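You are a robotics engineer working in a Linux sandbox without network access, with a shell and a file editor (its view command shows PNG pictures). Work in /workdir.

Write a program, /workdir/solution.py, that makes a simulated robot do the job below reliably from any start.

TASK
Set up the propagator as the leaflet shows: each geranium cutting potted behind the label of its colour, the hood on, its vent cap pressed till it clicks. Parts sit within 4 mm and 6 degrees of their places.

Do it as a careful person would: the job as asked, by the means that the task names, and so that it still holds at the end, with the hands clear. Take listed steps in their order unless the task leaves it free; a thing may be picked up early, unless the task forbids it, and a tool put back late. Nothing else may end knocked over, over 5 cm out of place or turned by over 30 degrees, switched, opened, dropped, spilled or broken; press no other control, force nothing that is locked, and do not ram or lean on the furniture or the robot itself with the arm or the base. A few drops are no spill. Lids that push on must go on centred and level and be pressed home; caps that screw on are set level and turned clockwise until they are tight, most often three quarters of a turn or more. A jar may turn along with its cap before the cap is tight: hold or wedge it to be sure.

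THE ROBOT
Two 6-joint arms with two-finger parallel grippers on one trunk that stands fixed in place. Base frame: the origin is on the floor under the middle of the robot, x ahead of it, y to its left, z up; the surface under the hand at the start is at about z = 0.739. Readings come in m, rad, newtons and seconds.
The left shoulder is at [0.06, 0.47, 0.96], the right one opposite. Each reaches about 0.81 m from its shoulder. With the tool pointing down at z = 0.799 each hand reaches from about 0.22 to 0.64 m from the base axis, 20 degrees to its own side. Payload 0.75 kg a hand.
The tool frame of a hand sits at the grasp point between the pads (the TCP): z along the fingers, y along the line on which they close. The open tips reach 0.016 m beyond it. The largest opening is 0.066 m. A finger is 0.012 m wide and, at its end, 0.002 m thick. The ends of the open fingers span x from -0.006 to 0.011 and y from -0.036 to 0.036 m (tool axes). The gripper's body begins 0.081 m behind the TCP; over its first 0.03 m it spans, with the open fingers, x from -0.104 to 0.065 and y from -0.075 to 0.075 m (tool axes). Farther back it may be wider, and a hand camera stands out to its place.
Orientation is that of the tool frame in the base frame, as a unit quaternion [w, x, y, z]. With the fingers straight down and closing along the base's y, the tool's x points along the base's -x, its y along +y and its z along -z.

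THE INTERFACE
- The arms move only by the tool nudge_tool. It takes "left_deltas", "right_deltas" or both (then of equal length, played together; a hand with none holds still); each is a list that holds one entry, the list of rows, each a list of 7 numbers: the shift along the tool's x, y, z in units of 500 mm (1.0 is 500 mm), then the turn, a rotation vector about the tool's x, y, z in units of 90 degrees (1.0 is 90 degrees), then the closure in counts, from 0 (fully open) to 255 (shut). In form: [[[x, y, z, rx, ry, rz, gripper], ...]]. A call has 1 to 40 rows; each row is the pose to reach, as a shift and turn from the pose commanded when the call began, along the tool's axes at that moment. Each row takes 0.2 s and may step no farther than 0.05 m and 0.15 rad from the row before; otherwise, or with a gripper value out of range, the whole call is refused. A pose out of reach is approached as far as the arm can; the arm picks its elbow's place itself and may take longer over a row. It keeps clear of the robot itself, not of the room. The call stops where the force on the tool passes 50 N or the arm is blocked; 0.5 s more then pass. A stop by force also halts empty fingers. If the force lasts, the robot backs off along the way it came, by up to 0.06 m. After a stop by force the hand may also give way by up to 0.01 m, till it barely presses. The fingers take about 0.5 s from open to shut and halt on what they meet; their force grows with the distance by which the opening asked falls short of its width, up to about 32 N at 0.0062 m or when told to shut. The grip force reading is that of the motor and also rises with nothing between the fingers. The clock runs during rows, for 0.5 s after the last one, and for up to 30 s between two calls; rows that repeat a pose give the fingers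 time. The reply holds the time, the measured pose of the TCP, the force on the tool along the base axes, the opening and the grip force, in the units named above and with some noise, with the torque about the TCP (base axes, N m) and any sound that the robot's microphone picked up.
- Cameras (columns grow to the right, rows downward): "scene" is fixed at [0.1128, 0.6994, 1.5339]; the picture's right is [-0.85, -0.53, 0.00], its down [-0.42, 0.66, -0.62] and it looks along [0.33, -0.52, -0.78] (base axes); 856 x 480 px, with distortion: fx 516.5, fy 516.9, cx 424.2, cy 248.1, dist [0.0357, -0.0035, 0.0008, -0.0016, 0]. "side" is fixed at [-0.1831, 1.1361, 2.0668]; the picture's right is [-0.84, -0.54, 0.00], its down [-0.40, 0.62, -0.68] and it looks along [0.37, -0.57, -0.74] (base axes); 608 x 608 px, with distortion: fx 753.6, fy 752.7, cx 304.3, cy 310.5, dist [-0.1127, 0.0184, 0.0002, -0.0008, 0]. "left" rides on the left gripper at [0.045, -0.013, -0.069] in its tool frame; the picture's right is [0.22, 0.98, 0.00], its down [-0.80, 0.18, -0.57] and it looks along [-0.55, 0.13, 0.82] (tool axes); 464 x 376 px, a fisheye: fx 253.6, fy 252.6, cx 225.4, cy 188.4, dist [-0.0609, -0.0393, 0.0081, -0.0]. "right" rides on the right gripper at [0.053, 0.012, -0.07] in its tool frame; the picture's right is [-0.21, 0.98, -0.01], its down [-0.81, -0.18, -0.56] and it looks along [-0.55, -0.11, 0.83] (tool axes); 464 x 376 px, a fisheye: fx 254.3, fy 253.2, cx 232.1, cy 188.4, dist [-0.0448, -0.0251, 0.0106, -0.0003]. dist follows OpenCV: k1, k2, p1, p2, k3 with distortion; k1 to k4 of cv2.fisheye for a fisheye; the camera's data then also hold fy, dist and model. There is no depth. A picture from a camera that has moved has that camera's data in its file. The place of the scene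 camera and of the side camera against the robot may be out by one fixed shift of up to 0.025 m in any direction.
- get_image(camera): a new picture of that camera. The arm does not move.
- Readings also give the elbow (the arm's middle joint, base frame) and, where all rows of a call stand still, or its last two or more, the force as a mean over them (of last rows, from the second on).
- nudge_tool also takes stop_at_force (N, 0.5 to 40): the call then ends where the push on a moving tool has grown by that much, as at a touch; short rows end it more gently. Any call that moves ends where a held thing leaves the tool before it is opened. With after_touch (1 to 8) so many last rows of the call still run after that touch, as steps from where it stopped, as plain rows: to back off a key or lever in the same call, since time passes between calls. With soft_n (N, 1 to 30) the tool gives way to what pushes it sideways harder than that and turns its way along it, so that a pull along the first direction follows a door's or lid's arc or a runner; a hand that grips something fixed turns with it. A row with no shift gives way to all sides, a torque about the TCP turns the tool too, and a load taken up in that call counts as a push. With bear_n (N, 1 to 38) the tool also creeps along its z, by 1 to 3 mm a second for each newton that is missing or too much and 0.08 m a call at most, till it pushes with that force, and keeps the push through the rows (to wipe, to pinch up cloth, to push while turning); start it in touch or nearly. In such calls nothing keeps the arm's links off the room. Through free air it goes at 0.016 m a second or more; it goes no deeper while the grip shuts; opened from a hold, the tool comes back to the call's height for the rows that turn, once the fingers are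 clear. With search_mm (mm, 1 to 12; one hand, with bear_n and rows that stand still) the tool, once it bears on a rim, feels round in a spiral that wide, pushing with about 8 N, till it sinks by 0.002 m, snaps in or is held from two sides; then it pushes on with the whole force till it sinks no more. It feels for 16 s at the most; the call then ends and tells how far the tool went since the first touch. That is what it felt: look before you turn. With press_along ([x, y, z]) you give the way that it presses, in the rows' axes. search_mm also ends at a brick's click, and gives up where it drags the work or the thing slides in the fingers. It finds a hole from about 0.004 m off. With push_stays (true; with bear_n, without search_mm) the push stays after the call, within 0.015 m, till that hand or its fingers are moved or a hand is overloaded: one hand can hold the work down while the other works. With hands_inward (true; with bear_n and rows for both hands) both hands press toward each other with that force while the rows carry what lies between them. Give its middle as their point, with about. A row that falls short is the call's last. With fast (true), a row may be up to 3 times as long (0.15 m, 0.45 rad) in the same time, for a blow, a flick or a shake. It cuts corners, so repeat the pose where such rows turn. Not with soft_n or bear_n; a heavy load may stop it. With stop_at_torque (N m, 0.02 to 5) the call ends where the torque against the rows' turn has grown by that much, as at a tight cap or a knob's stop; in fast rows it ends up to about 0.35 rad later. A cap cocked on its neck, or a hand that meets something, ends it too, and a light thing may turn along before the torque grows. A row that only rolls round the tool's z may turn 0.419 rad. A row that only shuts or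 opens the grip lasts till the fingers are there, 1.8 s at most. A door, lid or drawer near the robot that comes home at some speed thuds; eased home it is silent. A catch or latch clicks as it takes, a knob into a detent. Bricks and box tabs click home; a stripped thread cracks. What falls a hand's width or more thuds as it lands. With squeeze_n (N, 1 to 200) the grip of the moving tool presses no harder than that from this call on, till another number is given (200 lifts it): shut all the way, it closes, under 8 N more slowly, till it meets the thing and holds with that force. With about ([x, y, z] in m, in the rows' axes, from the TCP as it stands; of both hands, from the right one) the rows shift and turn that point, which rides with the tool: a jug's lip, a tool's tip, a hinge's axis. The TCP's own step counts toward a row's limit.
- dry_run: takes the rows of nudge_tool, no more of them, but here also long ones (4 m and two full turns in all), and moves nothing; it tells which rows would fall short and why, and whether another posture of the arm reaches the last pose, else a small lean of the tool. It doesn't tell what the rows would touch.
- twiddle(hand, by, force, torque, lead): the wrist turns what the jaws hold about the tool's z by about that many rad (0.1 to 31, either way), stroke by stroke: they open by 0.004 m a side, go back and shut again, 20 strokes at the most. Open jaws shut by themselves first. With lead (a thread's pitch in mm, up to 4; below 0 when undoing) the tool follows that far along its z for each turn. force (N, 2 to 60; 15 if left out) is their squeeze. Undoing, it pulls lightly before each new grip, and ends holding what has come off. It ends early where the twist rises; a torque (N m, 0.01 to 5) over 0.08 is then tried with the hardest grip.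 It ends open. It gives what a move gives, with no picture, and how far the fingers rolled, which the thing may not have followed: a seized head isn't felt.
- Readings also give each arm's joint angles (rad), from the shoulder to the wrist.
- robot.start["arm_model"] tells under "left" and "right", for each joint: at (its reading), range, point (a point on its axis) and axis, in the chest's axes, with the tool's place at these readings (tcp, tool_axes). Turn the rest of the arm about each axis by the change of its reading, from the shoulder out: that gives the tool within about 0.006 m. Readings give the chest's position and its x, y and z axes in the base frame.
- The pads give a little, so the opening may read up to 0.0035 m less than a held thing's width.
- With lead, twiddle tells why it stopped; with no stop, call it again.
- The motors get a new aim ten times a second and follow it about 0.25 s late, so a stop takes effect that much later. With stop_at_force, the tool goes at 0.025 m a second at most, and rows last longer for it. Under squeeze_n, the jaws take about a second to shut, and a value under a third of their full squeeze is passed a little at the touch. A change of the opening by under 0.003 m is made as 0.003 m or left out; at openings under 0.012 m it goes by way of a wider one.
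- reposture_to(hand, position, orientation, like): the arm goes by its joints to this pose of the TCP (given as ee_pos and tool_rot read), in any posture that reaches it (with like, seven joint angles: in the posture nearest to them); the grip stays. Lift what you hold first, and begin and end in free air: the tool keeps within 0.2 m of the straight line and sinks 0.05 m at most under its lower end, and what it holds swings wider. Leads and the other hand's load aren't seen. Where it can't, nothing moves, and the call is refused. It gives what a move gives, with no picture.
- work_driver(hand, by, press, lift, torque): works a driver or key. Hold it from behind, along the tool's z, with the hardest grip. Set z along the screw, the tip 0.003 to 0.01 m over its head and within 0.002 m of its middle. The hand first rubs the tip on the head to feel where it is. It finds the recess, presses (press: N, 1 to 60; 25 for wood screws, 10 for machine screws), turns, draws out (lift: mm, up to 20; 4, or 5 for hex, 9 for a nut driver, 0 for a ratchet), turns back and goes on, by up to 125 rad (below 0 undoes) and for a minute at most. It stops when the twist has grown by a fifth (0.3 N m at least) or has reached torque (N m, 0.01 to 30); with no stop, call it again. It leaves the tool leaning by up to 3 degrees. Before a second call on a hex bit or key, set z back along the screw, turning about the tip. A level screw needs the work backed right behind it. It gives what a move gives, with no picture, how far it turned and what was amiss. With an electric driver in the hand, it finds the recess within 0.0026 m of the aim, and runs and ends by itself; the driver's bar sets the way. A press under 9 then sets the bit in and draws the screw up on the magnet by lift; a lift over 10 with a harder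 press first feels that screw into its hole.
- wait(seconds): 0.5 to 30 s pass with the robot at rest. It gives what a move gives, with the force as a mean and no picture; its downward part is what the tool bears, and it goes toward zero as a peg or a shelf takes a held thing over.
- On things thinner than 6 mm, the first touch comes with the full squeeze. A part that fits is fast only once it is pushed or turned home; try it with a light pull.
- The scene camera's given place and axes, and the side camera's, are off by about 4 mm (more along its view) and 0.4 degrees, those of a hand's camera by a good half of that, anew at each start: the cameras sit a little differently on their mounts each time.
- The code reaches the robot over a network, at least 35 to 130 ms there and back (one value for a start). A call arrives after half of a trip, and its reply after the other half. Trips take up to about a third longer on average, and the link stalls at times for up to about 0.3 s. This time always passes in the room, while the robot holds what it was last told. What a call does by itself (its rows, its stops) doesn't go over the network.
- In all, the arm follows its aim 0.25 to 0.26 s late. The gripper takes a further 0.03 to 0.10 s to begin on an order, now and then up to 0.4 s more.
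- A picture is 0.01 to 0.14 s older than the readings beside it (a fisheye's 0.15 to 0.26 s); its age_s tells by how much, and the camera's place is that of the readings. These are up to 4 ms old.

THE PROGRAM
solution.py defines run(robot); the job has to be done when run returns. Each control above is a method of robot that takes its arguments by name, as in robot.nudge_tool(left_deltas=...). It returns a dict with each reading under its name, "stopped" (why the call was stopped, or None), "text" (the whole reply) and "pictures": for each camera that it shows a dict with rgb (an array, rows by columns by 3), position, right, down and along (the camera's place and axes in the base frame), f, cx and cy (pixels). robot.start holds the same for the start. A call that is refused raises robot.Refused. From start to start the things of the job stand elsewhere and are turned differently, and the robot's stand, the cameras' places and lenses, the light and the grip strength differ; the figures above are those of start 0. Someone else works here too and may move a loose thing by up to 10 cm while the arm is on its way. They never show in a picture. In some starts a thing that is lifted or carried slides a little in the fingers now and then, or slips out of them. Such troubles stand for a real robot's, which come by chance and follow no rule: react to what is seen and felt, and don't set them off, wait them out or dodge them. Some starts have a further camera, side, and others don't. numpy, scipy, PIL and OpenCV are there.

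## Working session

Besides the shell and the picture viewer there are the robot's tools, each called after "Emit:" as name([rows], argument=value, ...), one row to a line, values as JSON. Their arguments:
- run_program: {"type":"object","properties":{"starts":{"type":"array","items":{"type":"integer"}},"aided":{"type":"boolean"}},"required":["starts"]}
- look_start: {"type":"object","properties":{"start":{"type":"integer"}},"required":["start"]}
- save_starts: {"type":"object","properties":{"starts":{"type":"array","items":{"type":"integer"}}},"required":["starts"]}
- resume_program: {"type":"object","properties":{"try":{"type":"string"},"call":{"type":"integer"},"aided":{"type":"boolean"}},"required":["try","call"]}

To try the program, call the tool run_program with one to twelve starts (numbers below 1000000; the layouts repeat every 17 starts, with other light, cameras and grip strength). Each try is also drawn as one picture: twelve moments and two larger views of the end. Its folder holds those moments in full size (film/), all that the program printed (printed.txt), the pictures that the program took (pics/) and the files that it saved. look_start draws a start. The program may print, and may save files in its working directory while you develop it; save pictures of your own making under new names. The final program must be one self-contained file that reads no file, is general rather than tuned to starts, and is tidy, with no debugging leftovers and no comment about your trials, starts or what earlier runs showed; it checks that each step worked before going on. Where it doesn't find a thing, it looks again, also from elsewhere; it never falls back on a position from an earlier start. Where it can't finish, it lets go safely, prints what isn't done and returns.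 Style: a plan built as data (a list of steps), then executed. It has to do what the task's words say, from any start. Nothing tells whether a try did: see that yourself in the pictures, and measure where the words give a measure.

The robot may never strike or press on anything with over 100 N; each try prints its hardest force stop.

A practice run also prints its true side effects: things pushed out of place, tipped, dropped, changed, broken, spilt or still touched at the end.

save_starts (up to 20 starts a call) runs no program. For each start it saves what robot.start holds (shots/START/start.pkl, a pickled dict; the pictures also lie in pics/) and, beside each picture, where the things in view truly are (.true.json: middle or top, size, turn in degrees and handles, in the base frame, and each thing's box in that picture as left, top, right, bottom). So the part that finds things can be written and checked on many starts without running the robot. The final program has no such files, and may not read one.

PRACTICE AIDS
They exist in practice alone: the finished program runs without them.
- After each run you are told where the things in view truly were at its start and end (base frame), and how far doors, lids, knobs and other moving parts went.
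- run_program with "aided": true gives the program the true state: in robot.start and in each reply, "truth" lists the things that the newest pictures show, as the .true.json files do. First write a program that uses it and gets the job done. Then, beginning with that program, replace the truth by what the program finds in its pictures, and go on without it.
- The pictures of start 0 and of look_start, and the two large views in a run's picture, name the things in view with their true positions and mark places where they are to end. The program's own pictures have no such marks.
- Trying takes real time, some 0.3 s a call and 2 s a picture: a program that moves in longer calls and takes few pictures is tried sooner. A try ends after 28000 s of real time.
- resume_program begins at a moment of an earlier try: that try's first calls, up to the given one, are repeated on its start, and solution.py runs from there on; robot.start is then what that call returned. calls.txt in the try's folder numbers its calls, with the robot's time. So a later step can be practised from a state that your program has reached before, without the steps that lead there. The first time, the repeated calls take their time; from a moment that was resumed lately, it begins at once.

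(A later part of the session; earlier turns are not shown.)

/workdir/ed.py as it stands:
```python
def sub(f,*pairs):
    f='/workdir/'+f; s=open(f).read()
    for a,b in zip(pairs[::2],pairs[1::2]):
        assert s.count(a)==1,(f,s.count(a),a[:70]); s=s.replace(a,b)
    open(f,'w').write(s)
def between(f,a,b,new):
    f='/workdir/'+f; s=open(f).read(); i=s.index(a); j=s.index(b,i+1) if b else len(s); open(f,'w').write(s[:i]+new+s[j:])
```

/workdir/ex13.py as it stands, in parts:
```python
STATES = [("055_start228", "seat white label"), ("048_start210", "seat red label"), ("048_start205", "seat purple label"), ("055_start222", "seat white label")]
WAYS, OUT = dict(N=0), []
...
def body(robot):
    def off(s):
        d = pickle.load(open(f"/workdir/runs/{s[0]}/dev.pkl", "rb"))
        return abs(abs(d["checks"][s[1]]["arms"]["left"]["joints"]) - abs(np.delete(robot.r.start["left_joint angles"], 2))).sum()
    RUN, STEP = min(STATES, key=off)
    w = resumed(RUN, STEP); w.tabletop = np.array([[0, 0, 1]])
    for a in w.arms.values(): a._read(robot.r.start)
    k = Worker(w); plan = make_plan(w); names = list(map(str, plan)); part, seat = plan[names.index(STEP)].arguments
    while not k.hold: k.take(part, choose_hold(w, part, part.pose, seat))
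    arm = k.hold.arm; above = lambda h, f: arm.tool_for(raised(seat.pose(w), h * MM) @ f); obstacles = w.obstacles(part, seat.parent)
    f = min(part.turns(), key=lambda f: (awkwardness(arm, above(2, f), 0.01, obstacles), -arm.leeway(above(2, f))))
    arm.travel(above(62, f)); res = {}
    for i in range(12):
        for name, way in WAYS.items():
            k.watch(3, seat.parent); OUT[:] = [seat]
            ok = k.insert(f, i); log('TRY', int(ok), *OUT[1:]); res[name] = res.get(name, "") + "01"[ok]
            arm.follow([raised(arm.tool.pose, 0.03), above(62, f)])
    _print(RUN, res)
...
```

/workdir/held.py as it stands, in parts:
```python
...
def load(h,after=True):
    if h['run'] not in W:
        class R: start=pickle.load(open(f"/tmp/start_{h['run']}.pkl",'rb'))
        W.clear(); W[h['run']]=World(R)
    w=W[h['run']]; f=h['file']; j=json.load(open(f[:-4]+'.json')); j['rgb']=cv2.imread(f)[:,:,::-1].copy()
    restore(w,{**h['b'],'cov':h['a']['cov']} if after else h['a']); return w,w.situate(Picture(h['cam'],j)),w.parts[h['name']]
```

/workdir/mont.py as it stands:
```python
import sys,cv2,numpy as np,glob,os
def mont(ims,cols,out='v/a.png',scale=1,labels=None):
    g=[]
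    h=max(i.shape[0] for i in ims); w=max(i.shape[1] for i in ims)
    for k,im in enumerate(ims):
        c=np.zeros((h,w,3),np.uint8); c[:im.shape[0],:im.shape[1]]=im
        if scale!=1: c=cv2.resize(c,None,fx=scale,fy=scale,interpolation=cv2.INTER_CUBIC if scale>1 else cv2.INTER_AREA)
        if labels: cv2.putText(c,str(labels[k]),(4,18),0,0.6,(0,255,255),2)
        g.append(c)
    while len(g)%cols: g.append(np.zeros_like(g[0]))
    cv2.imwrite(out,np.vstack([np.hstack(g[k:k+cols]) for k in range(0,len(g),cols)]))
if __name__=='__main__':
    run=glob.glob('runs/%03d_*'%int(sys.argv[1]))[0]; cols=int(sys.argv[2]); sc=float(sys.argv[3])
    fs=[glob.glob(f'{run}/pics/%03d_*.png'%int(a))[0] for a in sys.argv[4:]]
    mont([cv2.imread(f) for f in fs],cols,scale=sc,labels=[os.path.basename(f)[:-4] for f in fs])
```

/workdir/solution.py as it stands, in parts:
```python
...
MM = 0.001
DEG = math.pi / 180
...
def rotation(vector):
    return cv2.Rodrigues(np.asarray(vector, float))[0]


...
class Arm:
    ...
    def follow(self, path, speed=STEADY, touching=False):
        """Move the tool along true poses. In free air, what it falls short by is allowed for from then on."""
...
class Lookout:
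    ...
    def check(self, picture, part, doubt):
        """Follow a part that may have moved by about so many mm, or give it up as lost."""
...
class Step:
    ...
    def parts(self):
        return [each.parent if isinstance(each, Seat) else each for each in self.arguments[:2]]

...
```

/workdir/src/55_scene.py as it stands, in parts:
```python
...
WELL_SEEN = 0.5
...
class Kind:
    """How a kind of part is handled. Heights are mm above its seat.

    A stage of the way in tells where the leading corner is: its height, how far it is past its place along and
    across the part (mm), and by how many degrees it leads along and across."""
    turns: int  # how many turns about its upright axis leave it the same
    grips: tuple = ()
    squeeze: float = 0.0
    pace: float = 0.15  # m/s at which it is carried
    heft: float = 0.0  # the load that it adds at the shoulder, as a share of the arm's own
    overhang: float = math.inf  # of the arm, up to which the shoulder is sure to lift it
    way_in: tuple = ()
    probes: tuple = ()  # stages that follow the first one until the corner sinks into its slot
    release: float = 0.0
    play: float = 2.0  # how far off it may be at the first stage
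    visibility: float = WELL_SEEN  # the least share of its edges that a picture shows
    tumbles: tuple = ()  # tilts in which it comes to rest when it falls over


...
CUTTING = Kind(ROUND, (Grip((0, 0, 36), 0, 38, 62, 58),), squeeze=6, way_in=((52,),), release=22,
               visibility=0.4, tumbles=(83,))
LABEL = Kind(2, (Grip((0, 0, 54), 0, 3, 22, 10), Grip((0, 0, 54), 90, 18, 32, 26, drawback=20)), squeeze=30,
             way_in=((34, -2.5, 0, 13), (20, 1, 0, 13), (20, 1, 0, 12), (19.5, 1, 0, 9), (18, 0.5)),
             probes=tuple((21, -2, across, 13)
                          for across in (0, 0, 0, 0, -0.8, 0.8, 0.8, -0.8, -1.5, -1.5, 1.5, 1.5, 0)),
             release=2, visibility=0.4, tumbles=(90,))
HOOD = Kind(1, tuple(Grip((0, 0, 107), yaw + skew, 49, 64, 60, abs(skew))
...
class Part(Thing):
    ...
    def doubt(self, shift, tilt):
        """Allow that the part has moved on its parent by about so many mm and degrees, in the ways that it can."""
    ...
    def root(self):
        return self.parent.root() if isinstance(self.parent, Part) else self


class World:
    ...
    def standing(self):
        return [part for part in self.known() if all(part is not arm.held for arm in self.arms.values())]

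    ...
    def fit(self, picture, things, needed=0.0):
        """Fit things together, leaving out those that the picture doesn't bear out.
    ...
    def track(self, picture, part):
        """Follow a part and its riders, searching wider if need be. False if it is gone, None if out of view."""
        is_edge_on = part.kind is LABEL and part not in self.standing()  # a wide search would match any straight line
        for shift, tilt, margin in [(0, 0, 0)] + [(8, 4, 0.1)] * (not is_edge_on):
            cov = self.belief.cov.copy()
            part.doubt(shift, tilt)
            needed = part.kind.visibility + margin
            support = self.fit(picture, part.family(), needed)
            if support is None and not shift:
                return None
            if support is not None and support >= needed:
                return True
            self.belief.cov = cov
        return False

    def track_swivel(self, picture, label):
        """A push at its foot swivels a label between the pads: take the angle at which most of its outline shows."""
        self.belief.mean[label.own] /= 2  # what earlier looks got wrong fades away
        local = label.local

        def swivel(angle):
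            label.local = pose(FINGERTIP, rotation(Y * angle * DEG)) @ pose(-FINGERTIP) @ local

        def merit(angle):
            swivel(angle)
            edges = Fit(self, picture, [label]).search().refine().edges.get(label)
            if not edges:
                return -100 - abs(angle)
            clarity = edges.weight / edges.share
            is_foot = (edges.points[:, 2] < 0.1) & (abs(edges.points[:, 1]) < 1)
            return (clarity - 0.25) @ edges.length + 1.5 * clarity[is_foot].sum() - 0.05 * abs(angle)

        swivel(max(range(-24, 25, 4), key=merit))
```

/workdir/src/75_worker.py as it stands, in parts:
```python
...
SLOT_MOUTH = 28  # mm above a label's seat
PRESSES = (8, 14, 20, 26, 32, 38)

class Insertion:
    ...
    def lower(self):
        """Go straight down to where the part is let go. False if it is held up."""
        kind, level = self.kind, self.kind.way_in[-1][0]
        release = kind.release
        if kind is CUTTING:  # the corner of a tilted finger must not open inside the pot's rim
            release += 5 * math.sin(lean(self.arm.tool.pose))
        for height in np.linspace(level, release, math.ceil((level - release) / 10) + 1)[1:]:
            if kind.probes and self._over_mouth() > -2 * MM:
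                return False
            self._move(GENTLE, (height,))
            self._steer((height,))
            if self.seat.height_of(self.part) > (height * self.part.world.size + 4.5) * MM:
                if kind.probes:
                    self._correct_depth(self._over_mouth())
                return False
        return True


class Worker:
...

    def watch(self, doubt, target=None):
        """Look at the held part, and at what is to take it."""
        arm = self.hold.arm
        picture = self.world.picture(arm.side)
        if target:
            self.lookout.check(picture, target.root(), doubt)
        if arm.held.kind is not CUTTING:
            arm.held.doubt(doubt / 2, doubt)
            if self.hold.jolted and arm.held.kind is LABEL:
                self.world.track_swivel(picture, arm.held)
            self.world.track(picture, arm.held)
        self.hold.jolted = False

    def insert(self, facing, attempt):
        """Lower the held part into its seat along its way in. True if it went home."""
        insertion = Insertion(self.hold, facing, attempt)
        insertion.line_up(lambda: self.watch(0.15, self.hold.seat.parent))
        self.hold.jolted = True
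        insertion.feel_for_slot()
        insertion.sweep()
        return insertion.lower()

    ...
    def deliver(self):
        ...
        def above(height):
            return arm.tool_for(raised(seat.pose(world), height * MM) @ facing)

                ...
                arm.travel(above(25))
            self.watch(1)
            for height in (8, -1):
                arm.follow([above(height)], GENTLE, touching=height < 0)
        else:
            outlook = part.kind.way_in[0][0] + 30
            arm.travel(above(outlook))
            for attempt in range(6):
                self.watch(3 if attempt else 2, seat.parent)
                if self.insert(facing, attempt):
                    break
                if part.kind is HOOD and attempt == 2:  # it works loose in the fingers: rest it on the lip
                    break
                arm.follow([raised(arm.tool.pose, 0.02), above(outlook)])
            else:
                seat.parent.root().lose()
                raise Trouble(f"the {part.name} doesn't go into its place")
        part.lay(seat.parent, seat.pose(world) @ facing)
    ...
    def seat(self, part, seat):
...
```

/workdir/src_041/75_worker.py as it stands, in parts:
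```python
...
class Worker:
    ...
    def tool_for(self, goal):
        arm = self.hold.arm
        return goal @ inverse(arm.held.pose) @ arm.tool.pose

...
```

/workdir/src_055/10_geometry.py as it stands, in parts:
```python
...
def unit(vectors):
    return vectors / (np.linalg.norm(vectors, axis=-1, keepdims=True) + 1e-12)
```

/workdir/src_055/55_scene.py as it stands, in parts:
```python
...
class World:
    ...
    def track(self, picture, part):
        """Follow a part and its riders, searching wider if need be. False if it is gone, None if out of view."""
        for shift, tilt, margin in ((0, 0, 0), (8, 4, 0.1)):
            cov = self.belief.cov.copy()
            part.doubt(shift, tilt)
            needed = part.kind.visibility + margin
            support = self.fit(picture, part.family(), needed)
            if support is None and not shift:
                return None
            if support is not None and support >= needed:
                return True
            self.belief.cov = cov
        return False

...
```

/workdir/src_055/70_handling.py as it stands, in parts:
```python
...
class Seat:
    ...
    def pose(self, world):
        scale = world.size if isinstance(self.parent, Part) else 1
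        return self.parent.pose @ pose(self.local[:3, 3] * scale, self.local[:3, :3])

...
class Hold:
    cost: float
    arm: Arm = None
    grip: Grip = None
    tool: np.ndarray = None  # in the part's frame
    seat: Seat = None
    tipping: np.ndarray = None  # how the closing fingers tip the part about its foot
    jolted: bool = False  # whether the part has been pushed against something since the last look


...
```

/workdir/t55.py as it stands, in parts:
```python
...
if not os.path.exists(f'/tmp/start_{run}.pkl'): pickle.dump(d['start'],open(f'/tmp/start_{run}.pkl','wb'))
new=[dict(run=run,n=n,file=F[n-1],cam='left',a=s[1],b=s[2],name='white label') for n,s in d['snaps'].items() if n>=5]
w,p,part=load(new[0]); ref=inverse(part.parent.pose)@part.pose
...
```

```bash
cd /workdir && grep -n "LABEL_ROW" src/25_kit.py | head -2; grep -n "def base_shape" -A9 src/25_kit.py; python - <<'E'
from ed import *
sub('src/55_scene.py','''        is_edge_on = part.kind is LABEL and part not in self.standing()  # a wide search would match any straight line
        for shift, tilt, margin in [(0, 0, 0)] + [(8, 4, 0.1)] * (not is_edge_on):
''','''        for shift, tilt, margin in ((0, 0, 0), (8, 4, 0.1)):
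''',
'''        local = label.local

''','''        label.doubt(1.2, 3)
        local = label.local

''',
'''        swivel(max(range(-24, 25, 4), key=merit))
''','''        swivel(max(range(-24, 25, 4), key=merit))
        if (self.fit(picture, [label], WELL_SEEN) or 0) < WELL_SEEN:
            swivel(0)
''')
between('src/75_worker.py','    def watch(self','    def insert(self','''    def watch(self, doubt, target=None):
        """Look at the held part, and at what is to take it."""
        part = self.hold.arm.held
        picture = self.world.picture(self.hold.arm.side)
        if target:
            self.lookout.check(picture, target.root(), doubt)
        if part.kind is LABEL:  # it is seen edge on, and a wide search would match it to any straight line
            part.doubt(0.1, 0.2)
            self.world.fit(picture, [part], WELL_SEEN)
        elif part.kind is not CUTTING:
            part.doubt(doubt / 2, doubt)
            self.world.track(picture, part)

    def sight_label(self, facing):
        """See how the label sits in the fingers: before the base's dark wall, where even a white one stands out."""
        arm = self.hold.arm
        arm.follow([arm.tool_for(self.world.parts["grid"].pose @ BEFORE_WALL @ facing)])
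        self.world.track_swivel(self.world.picture(arm.side), arm.held)

''')
sub('src/75_worker.py','''        self.hold.jolted = True
''','',
'''                self.watch(3 if attempt else 2, seat.parent)
''','''                if part.kind is LABEL:
                    self.sight_label(facing)
                    arm.follow([above(outlook)])
                self.watch(3 if attempt else 2, seat.parent)
''',
'''PRESSES = ''','''BEFORE_WALL = pose((0, -0.057, 0.003), rotation(X * 25 * DEG)) @ pose(Z * 0.08)  # a label's pose on the grid
PRESSES = ''',
'''(height * self.part.world.size + 4.5) * MM''','''(height * self.part.world.size + kind.slack) * MM''')
sub('src/70_handling.py','''    jolted: bool = False  # whether the part has been pushed against something since the last look
''','')
sub('src/55_scene.py','''    visibility: float = WELL''','''    slack: float = 4.5  # how far it may lag on its way down
    visibility: float = WELL''','release=2, visibility=0.4, tumbles=(90,))','release=2, slack=10, visibility=0.4, tumbles=(90,))')
sub('ex13.py','k.watch(3, seat.parent);','k.sight_label(f); arm.follow([above(62, f)]); k.watch(3, seat.parent);')
E
cat src/*.py dev.py ex13.py > solution.py
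```

```text
13:POT_ROW, LABEL_ROW, VENT, RACK_PLATE = 12, -37, 90, 6
40:        marks.append((rectangle((9.5, 2), 8, (5, 1), (x, LABEL_ROW), -1), "grid", "slot"))
25:def base_shape():
26-    solids = [*frame_of("green", (151, 61), (148, 58), (37, 47), 9),
27-              *frame_of("green", (149, 59), (143, 53), (38, 39.5), math.inf),
28-              *frame_of("green", (145, 55), (142, 52), (9, 40), 9),
29-              *(box("green", (side * 136, side * 142), (-52, 52), (9, 28), 9) for side in (-1, 1)),
30-              box("green", (-145, 145), (-55, 55), (0, 8), 9), box("mat", (-144, 144), (-54, 54), (5, 9))]
31-    around = np.vstack([rectangle((110, 12), 30, (8, 0)), rectangle((185, 90), 30, (6, 3))])
32-    return Shape(0.45, solids, swatches=[("green", rectangle((145, 55), 30, (10, 5)), around)], faint=True)
33-
34-
```

Emit:
resume_program(try="055_start228", call=343, aided=true)

```text
start 228: the program ran to its end; ended at 1232 s after 247 calls; force stops 0; side effects: cut label1 is still touched; picture: runs/057_start228/film.png
truly, at the start (base frame, m): propagator base middle [0.525, 0.184, 0.766], turned -98.0 degrees; pot grid middle [0.37, 0.246, 0.748], turned -95.0 degrees; clay pot middle [0.394, 0.457, 0.769], turned -109.0 degrees; red geranium cutting middle [0.437, -0.033, 0.792], turned -91.0 degrees; red plant label middle [0.623, 0.457, 0.778], turned 99.0 degrees; clay pot middle [0.413, 0.548, 0.769], turned -86.0 degrees; white geranium cutting middle [0.317, -0.089, 0.792], turned -104.0 degrees; white plant label middle [0.652, 0.425, 0.778], turned 103.0 degrees; clay pot middle [0.475, 0.412, 0.769], turned -104.0 degrees; pink geranium cutting middle [0.335, 0.0, 0.792], turned 158.0 degrees; pink plant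 label middle [0.645, 0.566, 0.778], turned 103.0 degrees; clay pot middle [0.5, 0.526, 0.769], turned -83.0 degrees; purple geranium cutting middle [0.486, -0.103, 0.792], turned -68.0 degrees; purple plant label middle [0.623, 0.508, 0.778], turned 97.0 degrees; clear hood middle [0.676, 0.164, 0.799], turned -104.0 degrees; vent cap middle [0.519, -0.005, 0.752], turned -93.0 degrees
truly, at the end (base frame, m): propagator base middle [0.518, 0.188, 0.766], turned -95.0 degrees; pot grid middle [0.517, 0.188, 0.774], turned -95.0 degrees; clay pot middle [0.532, 0.219, 0.776], turned -114.0 degrees; red geranium cutting middle [0.537, 0.283, 0.804], turned -103.0 degrees; red plant label middle [0.49, 0.288, 0.781], turned -95.0 degrees; clay pot middle [0.52, 0.089, 0.776], turned -79.0 degrees; white geranium cutting middle [0.533, 0.221, 0.804], turned -110.0 degrees; white plant label middle [0.485, 0.223, 0.839], turned 85.0 degrees; clay pot middle [0.539, 0.283, 0.776], turned -140.0 degrees; pink geranium cutting middle [0.527, 0.154, 0.804], turned 151.0 degrees; pink plant label middle [0.477, 0.159, 0.781], turned -95.0 degrees; clay pot middle [0.526, 0.154, 0.776], turned 44.0 degrees; purple plant label middle [0.623, 0.508, 0.778], turned 97.0 degrees; clear hood middle [0.676, 0.164, 0.799], turned -104.0 degrees; label rest middle [0.636, 0.493, 0.755], turned -86.0 degrees; leaflet middle [0.899, 0.243, 0.888], turned -109.0 degrees
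055_start228 {'N': '101111111111'}
```

```bash
cd /workdir && grep -h -B1 "SWIV" runs/057_start228/log.txt | grep -v "^--" | cut -c11-90 | sed 's/white label//; s/  */ /g' | paste - -; grep -h "TRY 0\|Trace\|Error" runs/057_start228/log.txt | cut -c11-230
```

```text
look#5 l n1 0.68 err[ 2.9 -4.2 0.9] yaw0 tilt 24/24	SWIVEL 0
look#8 l n1 0.85 err[ 1.2 -3.2 2.3] yaw0 tilt 25/25	SWIVEL 0
look#11 l n1 0.71 err[ 2.8 -2.4 1.3] yaw1 tilt 24/25	SWIVEL 4
look#14 l n1 0.64 err[ 2.6 -3. 1.2] yaw-2 tilt 26/26	SWIVEL -8
look#17 l n1 0.67 err[ 2.3 -3.2 1.9] yaw-0 tilt 25/25	SWIVEL 8
look#20 l n1 0.65 err[ 2.3 -3.5 2. ] yaw-2 tilt 25/25	SWIVEL -4
look#23 l n1 0.65 err[ 1.6 -3.4 2.5] yaw-1 tilt 25/25	SWIVEL 4
 look#26 l n1 0.64 err[ 2.7 -4.1 0.8] yaw-1 tilt 25/25	 SWIVEL -4
 look#29 l n1 0.86 err[ 2.8 -3.2 1.2] yaw-1 tilt 25/25	 SWIVEL 0
 look#32 l n1 0.71 err[ 2.6 -3.3 1.3] yaw-0 tilt 25/25	 SWIVEL 0
 look#35 l n1 0.65 err[ 3.1 -3.3 0.2] yaw-2 tilt 26/25	 SWIVEL -4
 look#38 l n1 0.65 err[ 2.7 -3.2 1.3] yaw-1 tilt 25/25	 SWIVEL 4
TRY 0 -3,1.9,36 -3,3.5,29 -3,2.1,29 -3,1.0,29 -2,1.1,29 -2,0.9,29 -2,-2.4,29 -2,-1.1,28 -2,-0.2,29 -2,-0.5,28 -2,-0.5,29 -2,-0.1,29 -2,0.8,28 -2,0.6,28 -2,0.7,28 -2,0.6,28 -2,1.4,28 0,0.7,28
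```

```bash
cd /workdir; cp -r src src_057; python - 5 8 11 14 17 20 <<'E'
import sys,glob,cv2,numpy as np
from mont import mont
ims=[]; F=sorted(glob.glob('runs/057_start228/pics/*_left.png')); import pickle
N=max(pickle.load(open('runs/057_start228/dev.pkl','rb'))['snaps']); F=F[-N:]
for n in sys.argv[1:]:
    ims.append(cv2.resize(cv2.imread(F[int(n)-1])[10:150,185:275],None,fx=1.6,fy=1.6,interpolation=cv2.INTER_CUBIC))
mont(ims,6,scale=1)
E
```

```text
(no output)
```

View /workdir/v/a.png

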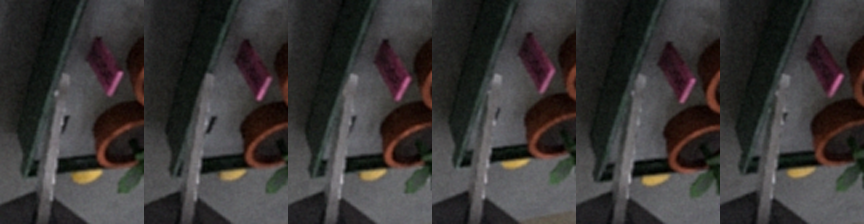

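Emit:
resume_program(try="048_start210", call=266, aided=true)

```text
start 210: the program ran to its end; ended at 1054 s after 255 calls; force stops 0; side effects: cut label0 is still touched; picture: runs/058_start210/film.png
truly, at the start (base frame, m): propagator base middle [0.47, 0.285, 0.759], turned -75.0 degrees; pot grid middle [0.337, 0.275, 0.74], turned 102.0 degrees; clay pot middle [0.337, 0.467, 0.762], turned -82.0 degrees; red geranium cutting middle [0.473, 0.032, 0.786], turned -52.0 degrees; red plant label middle [0.551, 0.568, 0.772], turned 81.0 degrees; clay pot middle [0.302, 0.648, 0.762], turned -80.0 degrees; white geranium cutting middle [0.367, 0.056, 0.786], turned -60.0 degrees; white plant label middle [0.495, 0.483, 0.772], turned -113.0 degrees; clay pot middle [0.423, 0.485, 0.762], turned -82.0 degrees; pink geranium cutting middle [0.378, -0.063, 0.786], turned -99.0 degrees; pink plant label middle [0.535, 0.524, 0.772], turned -98.0 degrees; clay pot middle [0.409, 0.609, 0.762], turned -103.0 degrees; purple geranium cutting middle [0.43, -0.025, 0.786], turned 119.0 degrees; purple plant label middle [0.55, 0.623, 0.772], turned -106.0 degrees; clear hood middle [0.651, 0.223, 0.793], turned -75.0 degrees; vent cap middle [0.566, 0.036, 0.745], turned -113.0 degrees
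truly, at the end (base frame, m): propagator base middle [0.464, 0.295, 0.759], turned -77.0 degrees; pot grid middle [0.465, 0.295, 0.768], turned -77.0 degrees; clay pot middle [0.498, 0.2, 0.77], turned -87.0 degrees; red geranium cutting middle [0.456, 0.399, 0.798], turned 146.0 degrees; red plant label middle [0.404, 0.387, 0.833], turned -76.0 degrees; clay pot middle [0.453, 0.396, 0.77], turned -152.0 degrees; white geranium cutting middle [0.465, 0.331, 0.798], turned -58.0 degrees; white plant label middle [0.495, 0.483, 0.772], turned -113.0 degrees; clay pot middle [0.468, 0.331, 0.77], turned -96.0 degrees; pink geranium cutting middle [0.482, 0.267, 0.798], turned 12.0 degrees; pink plant label middle [0.535, 0.524, 0.772], turned -98.0 degrees; clay pot middle [0.483, 0.265, 0.77], turned -159.0 degrees; purple geranium cutting middle [0.499, 0.197, 0.798], turned -154.0 degrees; purple plant label middle [0.55, 0.623, 0.772], turned -106.0 degrees; clear hood middle [0.651, 0.223, 0.793], turned -75.0 degrees; vent cap middle [0.566, 0.036, 0.745], turned -113.0 degrees
048_start210 {'N': '111001111110'}
```

```bash
cd /workdir && grep -h -B1 "SWIV" runs/058_start210/log.txt | grep -v "^--" | cut -c11-90 | sed 's/red label//; s/  */ /g' | paste - -; grep -h "TRY 0\|Trace\|Error" runs/058_start210/log.txt | cut -c11-230
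```

```text
look#5 l n1 0.64 err[ 1. -0.1 0.9] yaw-0 tilt 24/25	SWIVEL 0
look#8 l n1 0.65 err[ 1.3 -0.7 0.6] yaw1 tilt 25/25	SWIVEL 4
look#12 l n1 0.58 err[ 0.9 -0.3 1.1] yaw1 tilt 25/25	SWIVEL 0
look#15 l n1 0.64 err[ 1.5 -0.5 1.2] yaw0 tilt 25/25	SWIVEL 0
look#18 l n1 0.64 err[ 0.7 -0.3 1. ] yaw0 tilt 25/26	SWIVEL 4
look#21 l n1 0.57 err[ 1.5 -1.3 0.3] yaw1 tilt 25/25	SWIVEL 8
look#25 l n1 0.88 err[ 0.2 -0.5 0.9] yaw0 tilt 25/25	SWIVEL 0
look#29 l n1 0.88 err[ 0.6 -0.2 0.9] yaw-0 tilt 25/25	SWIVEL 0
look#33 l n1 0.91 err[ 1.2 -0.9 1.2] yaw0 tilt 25/25	SWIVEL 0
look#37 l n1 0.94 err[-1.3 -0.4 3.4] yaw-0 tilt 25/25	SWIVEL 0
look#41 l n1 0.91 err[-1.7 0.8 3.8] yaw-0 tilt 26/25	SWIVEL 8
look#45 l n1 0.91 err[-1.3 0.9 3.3] yaw-0 tilt 25/25	SWIVEL 0
TRY 0 -2,0.9,36 -0,3.0,28 -1,2.9,27 -0,1.7,27 -1,0.1,27 -4,-2.6,24 -4,-3.0,25 1,-0.8,23 3,0.2,24 4,2.1,27
TRY 0 -2,1.2,35 1,3.5,28 0,1.7,27 -1,0.3,27 -5,-2.8,24 -4,-2.6,24 2,-0.7,22 2,0.3,23 4,2.1,26
 TRY 0 -2,2.4,35 -2,0.6,34 -3,2.5,26 -2,2.5,26 -2,1.2,26 -1,0.8,26 -1,-0.3,26 -1,-0.2,26 -2,-0.8,26 -2,0.1,26 -2,-1.0,26 -2,-1.6,26 -2,-1.0,26 -2,-0.4,26 -3,0.1,25 -0,1.0,27 3,1.3,26 3,1.2,26 2,2.4,30
```

```bash
cd /workdir && python - <<'E'
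from ed import *
sub('src/75_worker.py','''        arm = self.hold.arm
        arm.follow([arm.tool_for(self.world.parts["grid"].pose @ BEFORE_WALL @ facing)])
''','''        arm, wall = self.hold.arm, self.world.parts["grid"].pose @ FRONT_WALL
        tool = arm.tool_for(wall @ facing)
        back = unit((tool @ arm.lens - wall)[:3, 3])
        arm.follow([pose(0.075 * np.r_[back[:2] / max(0.5, back[2]), 1]) @ tool])
''','''BEFORE_WALL = pose((0, -0.057, 0.003), rotation(X * 25 * DEG)) @ pose(Z * 0.08)  # a label's pose on the grid
''','''FRONT_WALL = pose((0, -0.056, 0), rotation(X * 25 * DEG))  # its place on the grid, and the slant of a view of it
''')
E
sh mk.sh
```

```text
(no output)
```

Emit:
run_program(starts=[228,223,229,230,231,232,233,235], aided=true)

```text
start 228: the program ran to its end; ended at 1099 s after 553 calls; force stops 0; side effects: none; picture: runs/059_start228/film.png
truly, at the start (base frame, m): propagator base middle [0.525, 0.184, 0.766], turned -98.0 degrees; pot grid middle [0.37, 0.246, 0.748], turned -95.0 degrees; clay pot middle [0.394, 0.457, 0.769], turned -109.0 degrees; red geranium cutting middle [0.437, -0.033, 0.792], turned -91.0 degrees; red plant label middle [0.623, 0.457, 0.778], turned 99.0 degrees; clay pot middle [0.413, 0.548, 0.769], turned -86.0 degrees; white geranium cutting middle [0.317, -0.089, 0.792], turned -104.0 degrees; white plant label middle [0.652, 0.425, 0.778], turned 103.0 degrees; clay pot middle [0.475, 0.412, 0.769], turned -104.0 degrees; pink geranium cutting middle [0.335, 0.0, 0.792], turned 158.0 degrees; pink plant label middle [0.645, 0.566, 0.778], turned 103.0 degrees; clay pot middle [0.5, 0.526, 0.769], turned -83.0 degrees; purple geranium cutting middle [0.486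, -0.103, 0.792], turned -68.0 degrees; purple plant label middle [0.623, 0.508, 0.778], turned 97.0 degrees; clear hood middle [0.676, 0.164, 0.799], turned -104.0 degrees; vent cap middle [0.519, -0.005, 0.752], turned -93.0 degrees
truly, at the end (base frame, m): propagator base middle [0.519, 0.18, 0.766], turned -99.0 degrees; pot grid middle [0.519, 0.181, 0.774], turned -99.0 degrees; clay pot middle [0.535, 0.211, 0.776], turned 23.0 degrees; red geranium cutting middle [0.543, 0.276, 0.804], turned -96.0 degrees; red plant label middle [0.499, 0.283, 0.781], turned 81.0 degrees; clay pot middle [0.515, 0.084, 0.776], turned -82.0 degrees; white geranium cutting middle [0.536, 0.213, 0.804], turned -111.0 degrees; white plant label middle [0.49, 0.219, 0.781], turned 81.0 degrees; clay pot middle [0.546, 0.275, 0.776], turned -155.0 degrees; pink geranium cutting middle [0.526, 0.146, 0.804], turned 154.0 degrees; pink plant label middle [0.479, 0.155, 0.781], turned 81.0 degrees; clay pot middle [0.525, 0.148, 0.776], turned 31.0 degrees; purple geranium cutting middle [0.516, 0.086, 0.804], turned -14.0 degrees; purple plant label middle [0.468, 0.091, 0.781], turned 81.0 degrees; clear hood middle [0.517, 0.181, 0.837], turned -99.0 degrees; vent cap middle [0.504, 0.096, 0.88], turned -86.0 degrees

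start 223: the program ran to its end; ended at 1047 s after 562 calls; force stops 0; side effects: none; picture: runs/059_start223/film.png
truly, at the start (base frame, m): propagator base middle [0.464, 0.041, 0.754], turned -107.0 degrees; pot grid middle [0.318, 0.101, 0.736], turned 88.0 degrees; clay pot middle [0.323, 0.297, 0.756], turned -73.0 degrees; red geranium cutting middle [0.358, -0.245, 0.779], turned -78.0 degrees; red plant label middle [0.52, 0.389, 0.767], turned 125.0 degrees; clay pot middle [0.33, 0.394, 0.756], turned -100.0 degrees; white geranium cutting middle [0.407, -0.303, 0.779], turned -90.0 degrees; white plant label middle [0.532, 0.357, 0.767], turned 115.0 degrees; clay pot middle [0.439, 0.252, 0.756], turned -93.0 degrees; pink geranium cutting middle [0.45, -0.211, 0.779], turned -113.0 degrees; pink plant label middle [0.574, 0.324, 0.767], turned 101.0 degrees; clay pot middle [0.414, 0.328, 0.756], turned -80.0 degrees; purple geranium cutting middle [0.327, -0.085, 0.779], turned -99.0 degrees; purple plant label middle [0.586, 0.269, 0.767], turned 113.0 degrees; clear hood middle [0.616, 0.019, 0.786], turned -101.0 degrees; vent cap middle [0.536, -0.202, 0.741], turned -103.0 degrees
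truly, at the end (base frame, m): propagator base middle [0.455, 0.036, 0.754], turned -108.0 degrees; pot grid middle [0.455, 0.035, 0.762], turned -108.0 degrees; clay pot middle [0.437, -0.058, 0.764], turned -164.0 degrees; red geranium cutting middle [0.495, 0.12, 0.79], turned -4.0 degrees; red plant label middle [0.452, 0.136, 0.769], turned 72.0 degrees; clay pot middle [0.494, 0.123, 0.764], turned 32.0 degrees; white geranium cutting middle [0.477, 0.065, 0.79], turned -126.0 degrees; white plant label middle [0.432, 0.076, 0.769], turned 72.0 degrees; clay pot middle [0.456, 0.002, 0.764], turned 101.0 degrees; pink geranium cutting middle [0.458, 0.001, 0.79], turned -125.0 degrees; pink plant label middle [0.414, 0.016, 0.769], turned 72.0 degrees; clay pot middle [0.475, 0.062, 0.764], turned 69.0 degrees; purple geranium cutting middle [0.439, -0.059, 0.79], turned -86.0 degrees; purple plant label middle [0.393, -0.046, 0.769], turned 72.0 degrees; clear hood middle [0.453, 0.035, 0.823], turned -108.0 degrees; vent cap middle [0.428, -0.045, 0.865], turned -99.0 degrees

start 229: the program ran to its end; ended at 1030 s after 563 calls; force stops 0; side effects: none; picture: runs/059_start229/film.png
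truly, at the start (base frame, m): propagator base middle [0.537, 0.151, 0.762], turned -90.0 degrees; pot grid middle [0.384, 0.166, 0.743], turned -97.0 degrees; clay pot middle [0.356, 0.36, 0.765], turned -90.0 degrees; red geranium cutting middle [0.401, -0.03, 0.788], turned -103.0 degrees; red plant label middle [0.613, 0.432, 0.775], turned 109.0 degrees; clay pot middle [0.425, 0.476, 0.765], turned -78.0 degrees; white geranium cutting middle [0.32, -0.027, 0.788], turned -85.0 degrees; white plant label middle [0.581, 0.517, 0.775], turned -67.0 degrees; clay pot middle [0.457, 0.401, 0.765], turned -93.0 degrees; pink geranium cutting middle [0.478, -0.196, 0.788], turned -89.0 degrees; pink plant label middle [0.584, 0.476, 0.775], turned 113.0 degrees; clay pot middle [0.495, 0.511, 0.765], turned -89.0 degrees; purple geranium cutting middle [0.494, -0.058, 0.788], turned -66.0 degrees; purple plant label middle [0.61, 0.377, 0.775], turned -76.0 degrees; clear hood middle [0.68, 0.169, 0.795], turned -89.0 degrees; vent cap middle [0.533, -0.093, 0.748], turned -109.0 degrees
truly, at the end (base frame, m): propagator base middle [0.537, 0.151, 0.762], turned -92.0 degrees; pot grid middle [0.538, 0.15, 0.77], turned -92.0 degrees; clay pot middle [0.55, 0.183, 0.772], turned -76.0 degrees; red geranium cutting middle [0.549, 0.248, 0.8], turned -87.0 degrees; red plant label middle [0.506, 0.25, 0.777], turned 88.0 degrees; clay pot middle [0.546, 0.052, 0.772], turned -38.0 degrees; white geranium cutting middle [0.548, 0.185, 0.8], turned -82.0 degrees; white plant label middle [0.504, 0.185, 0.777], turned -92.0 degrees; clay pot middle [0.548, 0.118, 0.772], turned -169.0 degrees; pink geranium cutting middle [0.548, 0.119, 0.8], turned -68.0 degrees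; pink plant label middle [0.502, 0.118, 0.777], turned 88.0 degrees; clay pot middle [0.552, 0.249, 0.772], turned -146.0 degrees; purple geranium cutting middle [0.548, 0.053, 0.8], turned -24.0 degrees; purple plant label middle [0.499, 0.054, 0.777], turned -92.0 degrees; clear hood middle [0.536, 0.152, 0.834], turned -92.0 degrees; vent cap middle [0.533, 0.065, 0.877], turned -53.0 degrees

start 230: the program ran to its end; ended at 1096 s after 581 calls; force stops 0; side effects: none; picture: runs/059_start230/film.png
truly, at the start (base frame, m): propagator base middle [0.507, 0.241, 0.755], turned 85.0 degrees; pot grid middle [0.345, 0.245, 0.736], turned -83.0 degrees; clay pot middle [0.319, 0.462, 0.757], turned -67.0 degrees; red geranium cutting middle [0.329, -0.041, 0.781], turned -112.0 degrees; red plant label middle [0.572, 0.559, 0.767], turned -100.0 degrees; clay pot middle [0.324, 0.543, 0.757], turned -119.0 degrees; white geranium cutting middle [0.517, -0.061, 0.781], turned -80.0 degrees; white plant label middle [0.584, 0.592, 0.767], turned 73.0 degrees; clay pot middle [0.41, 0.453, 0.757], turned -68.0 degrees; pink geranium cutting middle [0.373, 0.06, 0.781], turned -72.0 degrees; pink plant label middle [0.547, 0.467, 0.767], turned 67.0 degrees; clay pot middle [0.471, 0.561, 0.757], turned 5.0 degrees; purple geranium cutting middle [0.449, 0.035, 0.781], turned -86.0 degrees; purple plant label middle [0.579, 0.512, 0.767], turned -98.0 degrees; clear hood middle [0.666, 0.295, 0.788], turned -86.0 degrees; vent cap middle [0.576, -0.008, 0.741], turned -74.0 degrees
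truly, at the end (base frame, m): propagator base middle [0.508, 0.233, 0.755], turned 85.0 degrees; pot grid middle [0.509, 0.233, 0.763], turned -95.0 degrees; clay pot middle [0.529, 0.331, 0.765], turned -131.0 degrees; red geranium cutting middle [0.528, 0.332, 0.793], turned -117.0 degrees; red plant label middle [0.482, 0.336, 0.77], turned 85.0 degrees; clay pot middle [0.517, 0.199, 0.765], turned 100.0 degrees; white geranium cutting middle [0.524, 0.263, 0.793], turned 76.0 degrees; white plant label middle [0.475, 0.27, 0.77], turned 85.0 degrees; clay pot middle [0.523, 0.265, 0.765], turned -134.0 degrees; pink geranium cutting middle [0.519, 0.199, 0.793], turned -121.0 degrees; pink plant label middle [0.471, 0.202, 0.77], turned -95.0 degrees; clay pot middle [0.511, 0.133, 0.765], turned -29.0 degrees; purple geranium cutting middle [0.512, 0.132, 0.793], turned -106.0 degrees; purple plant label middle [0.463, 0.137, 0.77], turned 85.0 degrees; clear hood middle [0.507, 0.235, 0.827], turned -95.0 degrees; vent cap middle [0.499, 0.147, 0.871], turned -79.0 degrees

start 231: the program ran to its end; ended at 1061 s after 573 calls; force stops 0; side effects: none; picture: runs/059_start231/film.png
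truly, at the start (base frame, m): propagator base middle [0.55, 0.129, 0.756], turned -97.0 degrees; pot grid middle [0.407, 0.144, 0.737], turned -92.0 degrees; clay pot middle [0.41, 0.352, 0.759], turned -81.0 degrees; red geranium cutting middle [0.5, -0.144, 0.782], turned -102.0 degrees; red plant label middle [0.589, 0.413, 0.768], turned 92.0 degrees; clay pot middle [0.392, 0.48, 0.759], turned -84.0 degrees; white geranium cutting middle [0.363, -0.103, 0.782], turned -72.0 degrees; white plant label middle [0.578, 0.355, 0.768], turned 101.0 degrees; clay pot middle [0.5, 0.374, 0.759], turned -87.0 degrees; pink geranium cutting middle [0.464, -0.091, 0.782], turned -57.0 degrees; pink plant label middle [0.585, 0.509, 0.768], turned 92.0 degrees; clay pot middle [0.515, 0.463, 0.759], turned -105.0 degrees; purple geranium cutting middle [0.417, -0.165, 0.782], turned -74.0 degrees; purple plant label middle [0.597, 0.468, 0.768], turned 94.0 degrees; clear hood middle [0.688, 0.081, 0.789], turned -96.0 degrees; vent cap middle [0.627, -0.131, 0.742], turned -46.0 degrees
truly, at the end (base frame, m): propagator base middle [0.55, 0.127, 0.756], turned -98.0 degrees; pot grid middle [0.551, 0.128, 0.764], turned -98.0 degrees; clay pot middle [0.566, 0.159, 0.766], turned 48.0 degrees; red geranium cutting middle [0.573, 0.225, 0.794], turned -126.0 degrees; clay pot middle [0.575, 0.223, 0.766], turned 43.0 degrees; white geranium cutting middle [0.563, 0.158, 0.794], turned 10.0 degrees; clay pot middle [0.548, 0.028, 0.766], turned -172.0 degrees; pink geranium cutting middle [0.556, 0.096, 0.794], turned 0.0 degrees; pink plant label middle [0.511, 0.099, 0.771], turned -97.0 degrees; clay pot middle [0.557, 0.094, 0.766], turned -96.0 degrees;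 purple geranium cutting middle [0.55, 0.027, 0.794], turned -112.0 degrees; purple plant label middle [0.501, 0.035, 0.771], turned 82.0 degrees; clear hood middle [0.549, 0.129, 0.828], turned -98.0 degrees; vent cap middle [0.537, 0.043, 0.871], turned -10.0 degrees; yellow tape measure middle [0.38, 0.691, 0.744], turned -115.0 degrees; red pincushion middle [0.384, 0.774, 0.756], turned -92.0 degrees

start 232: the program ran to its end; ended at 963 s after 516 calls; force stops 0; side effects: none; picture: runs/059_start232/film.png
truly, at the start (base frame, m): propagator base middle [0.47, 0.264, 0.767], turned -93.0 degrees; pot grid middle [0.338, 0.278, 0.748], turned -93.0 degrees; clay pot middle [0.327, 0.462, 0.769], turned -95.0 degrees; red geranium cutting middle [0.345, 0.097, 0.792], turned -58.0 degrees; red plant label middle [0.536, 0.499, 0.778], turned 62.0 degrees; clay pot middle [0.379, 0.615, 0.769], turned -52.0 degrees; white geranium cutting middle [0.464, -0.004, 0.792], turned -7.0 degrees; white plant label middle [0.569, 0.632, 0.778], turned -110.0 degrees; clay pot middle [0.446, 0.476, 0.769], turned -101.0 degrees; pink geranium cutting middle [0.345, -0.073, 0.792], turned -54.0 degrees; pink plant label middle [0.536, 0.542, 0.778], turned -110.0 degrees; clay pot middle [0.437, 0.549, 0.769], turned -92.0 degrees; purple geranium cutting middle [0.494, 0.083, 0.792], turned -53.0 degrees; purple plant label middle [0.535, 0.585, 0.778], turned 74.0 degrees; clear hood middle [0.623, 0.299, 0.798], turned -89.0 degrees; vent cap middle [0.64, 0.12, 0.753], turned -86.0 degrees
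truly, at the end (base frame, m): propagator base middle [0.469, 0.264, 0.767], turned -93.0 degrees; pot grid middle [0.469, 0.264, 0.774], turned -94.0 degrees; clay pot middle [0.478, 0.231, 0.776], turned -52.0 degrees; red geranium cutting middle [0.483, 0.359, 0.803], turned -107.0 degrees; red plant label middle [0.44, 0.361, 0.781], turned 86.0 degrees; clay pot middle [0.486, 0.358, 0.776], turned -40.0 degrees; white geranium cutting middle [0.483, 0.294, 0.803], turned 102.0 degrees; white plant label middle [0.436, 0.299, 0.781], turned 86.0 degrees; clay pot middle [0.482, 0.295, 0.776], turned -147.0 degrees; pink geranium cutting middle [0.476, 0.232, 0.803], turned 62.0 degrees; pink plant label middle [0.432, 0.235, 0.781], turned 86.0 degrees; clay pot middle [0.475, 0.168, 0.776], turned -79.0 degrees; purple geranium cutting middle [0.477, 0.168, 0.803], turned -65.0 degrees; purple plant label middle [0.427, 0.171, 0.781], turned -94.0 degrees; clear hood middle [0.468, 0.265, 0.836], turned -93.0 degrees; vent cap middle [0.463, 0.181, 0.877], turned -92.0 degrees

start 233: the program ran to its end; ended at 900 s after 489 calls; force stops 0; side effects: none; picture: runs/059_start233/film.png
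truly, at the start (base frame, m): propagator base middle [0.462, 0.284, 0.769], turned -93.0 degrees; pot grid middle [0.33, 0.271, 0.75], turned -90.0 degrees; clay pot middle [0.314, 0.502, 0.771], turned -50.0 degrees; red geranium cutting middle [0.431, 0.078, 0.795], turned -110.0 degrees; red plant label middle [0.513, 0.591, 0.781], turned 104.0 degrees; clay pot middle [0.325, 0.627, 0.771], turned -125.0 degrees; white geranium cutting middle [0.375, -0.056, 0.795], turned -69.0 degrees; white plant label middle [0.519, 0.556, 0.781], turned -84.0 degrees; clay pot middle [0.428, 0.509, 0.771], turned -71.0 degrees; pink geranium cutting middle [0.326, 0.095, 0.795], turned -103.0 degrees; pink plant label middle [0.557, 0.508, 0.781], turned 89.0 degrees; clay pot middle [0.419, 0.651, 0.771], turned -97.0 degrees; purple geranium cutting middle [0.509, -0.007, 0.795], turned -64.0 degrees; purple plant label middle [0.517, 0.662, 0.781], turned -80.0 degrees; clear hood middle [0.636, 0.318, 0.802], turned -91.0 degrees; vent cap middle [0.642, 0.119, 0.755], turned -88.0 degrees
truly, at the end (base frame, m): propagator base middle [0.46, 0.286, 0.769], turned -93.0 degrees; pot grid middle [0.461, 0.287, 0.777], turned -93.0 degrees; clay pot middle [0.47, 0.253, 0.779], turned -20.0 degrees; red geranium cutting middle [0.477, 0.381, 0.806], turned 7.0 degrees; red plant label middle [0.43, 0.386, 0.784], turned -93.0 degrees; clay pot middle [0.467, 0.188, 0.779], turned 161.0 degrees; white geranium cutting middle [0.473, 0.316, 0.806], turned 53.0 degrees; white plant label middle [0.426, 0.321, 0.784], turned 87.0 degrees; clay pot middle [0.473, 0.318, 0.779], turned -44.0 degrees; pink geranium cutting middle [0.472, 0.253, 0.806], turned -120.0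 degrees; pink plant label middle [0.423, 0.257, 0.784], turned -93.0 degrees; clay pot middle [0.476, 0.384, 0.779], turned -82.0 degrees; purple geranium cutting middle [0.468, 0.19, 0.806], turned 24.0 degrees; purple plant label middle [0.422, 0.191, 0.784], turned 87.0 degrees; clear hood middle [0.461, 0.286, 0.84], turned -93.0 degrees; vent cap middle [0.456, 0.2, 0.883], turned -80.0 degrees

start 235: the program ran to its end; ended at 3321 s after 1325 calls; force stops 0; side effects: none; picture: runs/059_start235/film.png
truly, at the start (base frame, m): propagator base middle [0.539, 0.075, 0.765], turned -95.0 degrees; pot grid middle [0.385, 0.098, 0.746], turned -97.0 degrees; clay pot middle [0.366, 0.317, 0.767], turned -80.0 degrees; red geranium cutting middle [0.498, -0.181, 0.791], turned -86.0 degrees; red plant label middle [0.621, 0.424, 0.777], turned -121.0 degrees; clay pot middle [0.422, 0.485, 0.767], turned -57.0 degrees; white geranium cutting middle [0.329, -0.115, 0.791], turned -112.0 degrees; white plant label middle [0.608, 0.366, 0.777], turned 74.0 degrees; clay pot middle [0.495, 0.292, 0.767], turned -91.0 degrees; pink geranium cutting middle [0.449, -0.115, 0.791], turned -119.0 degrees; pink plant label middle [0.559, 0.303, 0.777], turned -95.0 degrees; clay pot middle [0.517, 0.365, 0.767], turned -97.0 degrees; purple geranium cutting middle [0.379, -0.169, 0.791], turned -97.0 degrees; purple plant label middle [0.595, 0.338, 0.777], turned 77.0 degrees; clear hood middle [0.708, 0.061, 0.798], turned -100.0 degrees; vent cap middle [0.556, -0.212, 0.751], turned -136.0 degrees
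truly, at the end (base frame, m): propagator base middle [0.578, 0.062, 0.765], turned -81.0 degrees; pot grid middle [0.415, -0.161, 0.746], turned 122.0 degrees; clay pot middle [0.422, -0.201, 0.767], turned -113.0 degrees; red geranium cutting middle [0.466, -0.252, 0.795], turned 130.0 degrees; red plant label middle [0.559, 0.052, 0.751], turned 62.0 degrees; clay pot middle [0.463, -0.253, 0.767], turned -92.0 degrees; white geranium cutting middle [0.42, -0.203, 0.795], turned 51.0 degrees; white plant label middle [0.537, 0.089, 0.78], turned -80.0 degrees; clay pot middle [0.436, 0.017, 0.765], turned 10.0 degrees; pink geranium cutting middle [0.418, -0.146, 0.774], turned -91.0 degrees; pink plant label middle [0.551, 0.019, 0.78], turned -79.0 degrees; clay pot middle [0.39, -0.14, 0.768], turned 65.0 degrees; purple geranium cutting middle [0.41, 0.127, 0.763], turned 178.0 degrees; purple plant label middle [0.559, -0.04, 0.78], turned 100.0 degrees; clear hood middle [0.731, 0.059, 0.798], turned -91.0 degrees; vent cap middle [0.556, -0.212, 0.751], turned -136.0 degrees
```

```bash
cd /workdir; cp -r src src_059; grep -h "CHECKPOINT\|ROUTE\|INSERT.*False\|SEAT.*False\|PRINT\|TEXT\|FIND" runs/059_start235/log.txt | awk '$1>280' | cut -c1-125 | sed 's/  */ /g' | head -34; for r in runs/059_*; do grep -h "INSERT.*label" $r/log.txt | awk '{printf substr($6,1,1)}'; echo -n " "; done
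```

```text
281 515.2 === CHECKPOINT seat red label
281 515.2 ROUTE red label 6.7 ('left', 21, 0.0, False) 0s
323 601.8 === CHECKPOINT seat purple label
323 601.8 ROUTE purple label 20.1 ('left', 34, 0.0, False) 0s
360 672.1 SEAT purple label False [-1. 4. 1.] 3 err[8.6 4.6 3.5] yaw2 tilt 3/0
360 672.1 SEAT purple label False [-1. 4. 1.] 3 err[8.6 4.6 3.5] yaw2 tilt 3/0
360 672.1 ROUTE purple label 14.4 ('right', 40, 0.4, False) 0s
381 715.3 PRINT seat purple label: the base is not where it was
393 737.0 FIND base 0.89+0.45 err[8. 4.6 1.4] yaw1 tilt 0/0 of 0.89+0.45 0.73+0.33 0.68+0.40 0.45+0.28 0.44+0.40 0.43+0.31 0
399 753.0 FIND white label 0.82+0.57 err[5.7 5.6 1.6] yaw-3 tilt 0/0 of 0.82+0.57 0.55+0.28 0.50+0.15 0.43+0.22 0.43+0.12 0.4
403 768.9 TEXT nudge_tool heard: thud
423 820.6 INSERT purple label False [ 76.8 -120.3 43.2]
449 894.8 INSERT purple label False [ 78. -118.4 45.1]
475 973.3 INSERT purple label False [ 81.1 -117.5 36.2]
507 1080.8 INSERT purple label False [ 85.1 -119.9 35.6]
546 1218.9 INSERT purple label False [ 88.1 -120.3 46. ]
587 1364.5 INSERT purple label False [ 88.6 -116.6 52.5]
588 1367.0 PRINT seat purple label: the purple label doesn't go into its place
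600 1387.7 FIND base 0.94+0.45 err[7.4 3.8 1.5] yaw1 tilt 0/0 of 0.94+0.45 0.80+0.32 0.70+0.37 0.49+0.30 0.47+0.28 0.47+0.23 
634 1465.5 SEAT purple label False [ 4.8 -9. 0.1] 1 err[10. 3.3 2.9] yaw-1 tilt 1/0
634 1465.5 SEAT purple label False [ 4.8 -9. 0.1] 1 err[10. 3.3 2.9] yaw-1 tilt 1/0
634 1465.5 ROUTE purple label 30.9 ('right', 40, 20.0, False) 0s
665 1520.5 === CHECKPOINT seat pink label
665 1520.5 ROUTE pink label 15.4 ('left', 34, 0.0, False) 0s
704 1599.8 === CHECKPOINT seat white label
704 1599.8 ROUTE white label 10.4 ('left', 28, 0.0, False) 0s
740 1669.0 === CHECKPOINT stage cap
740 1669.0 ROUTE cap 16.6 ('right', 40, 0.0, False) 2s
740 1669.0 === CHECKPOINT inspect grid
758 1700.8 FIND grid NONE of 9.00+0.41 0.31+0.11 0.27+0.24 0.27+0.16 0.26+0.20 0.25+0.19 0.24+0.22 0.24+0.22 0.23+0.16
764 1714.0 FIND grid NONE of 9.00+0.45 0.31+0.25 0.30+0.10 0.29+0.23 0.28+0.29 0.27+0.25 0.27+0.16 0.27+0.15 0.27+0.18
772 1732.7 FIND grid NONE of 9.00+0.45 0.29+0.15 0.27+0.18 0.26+0.31 0.26+0.29 0.24+0.34 0.23+0.18 0.23+0.31 0.23+0.25
779 1750.4 FIND red pot 0.77+0.93 err[7.7 3. 2.3] yaw0 tilt 79/79 of 0.58+0.28 0.42+0.17 0.37+0.26 0.26+0.28 0.21+0.10 0.20+
785 1764.6 FIND pink pot 0.47+0.77 err[ 8.1 0.8 -0.7] yaw0 tilt 70/71 of 0.35+0.25 0.29+0.21 0.25+0.08 0.24+0.10 0.24+0.14 0
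FTTTT FTTTT TTTT TFTTT TTTT TTFTT TTTT TTFFFFFFTTTT 
```

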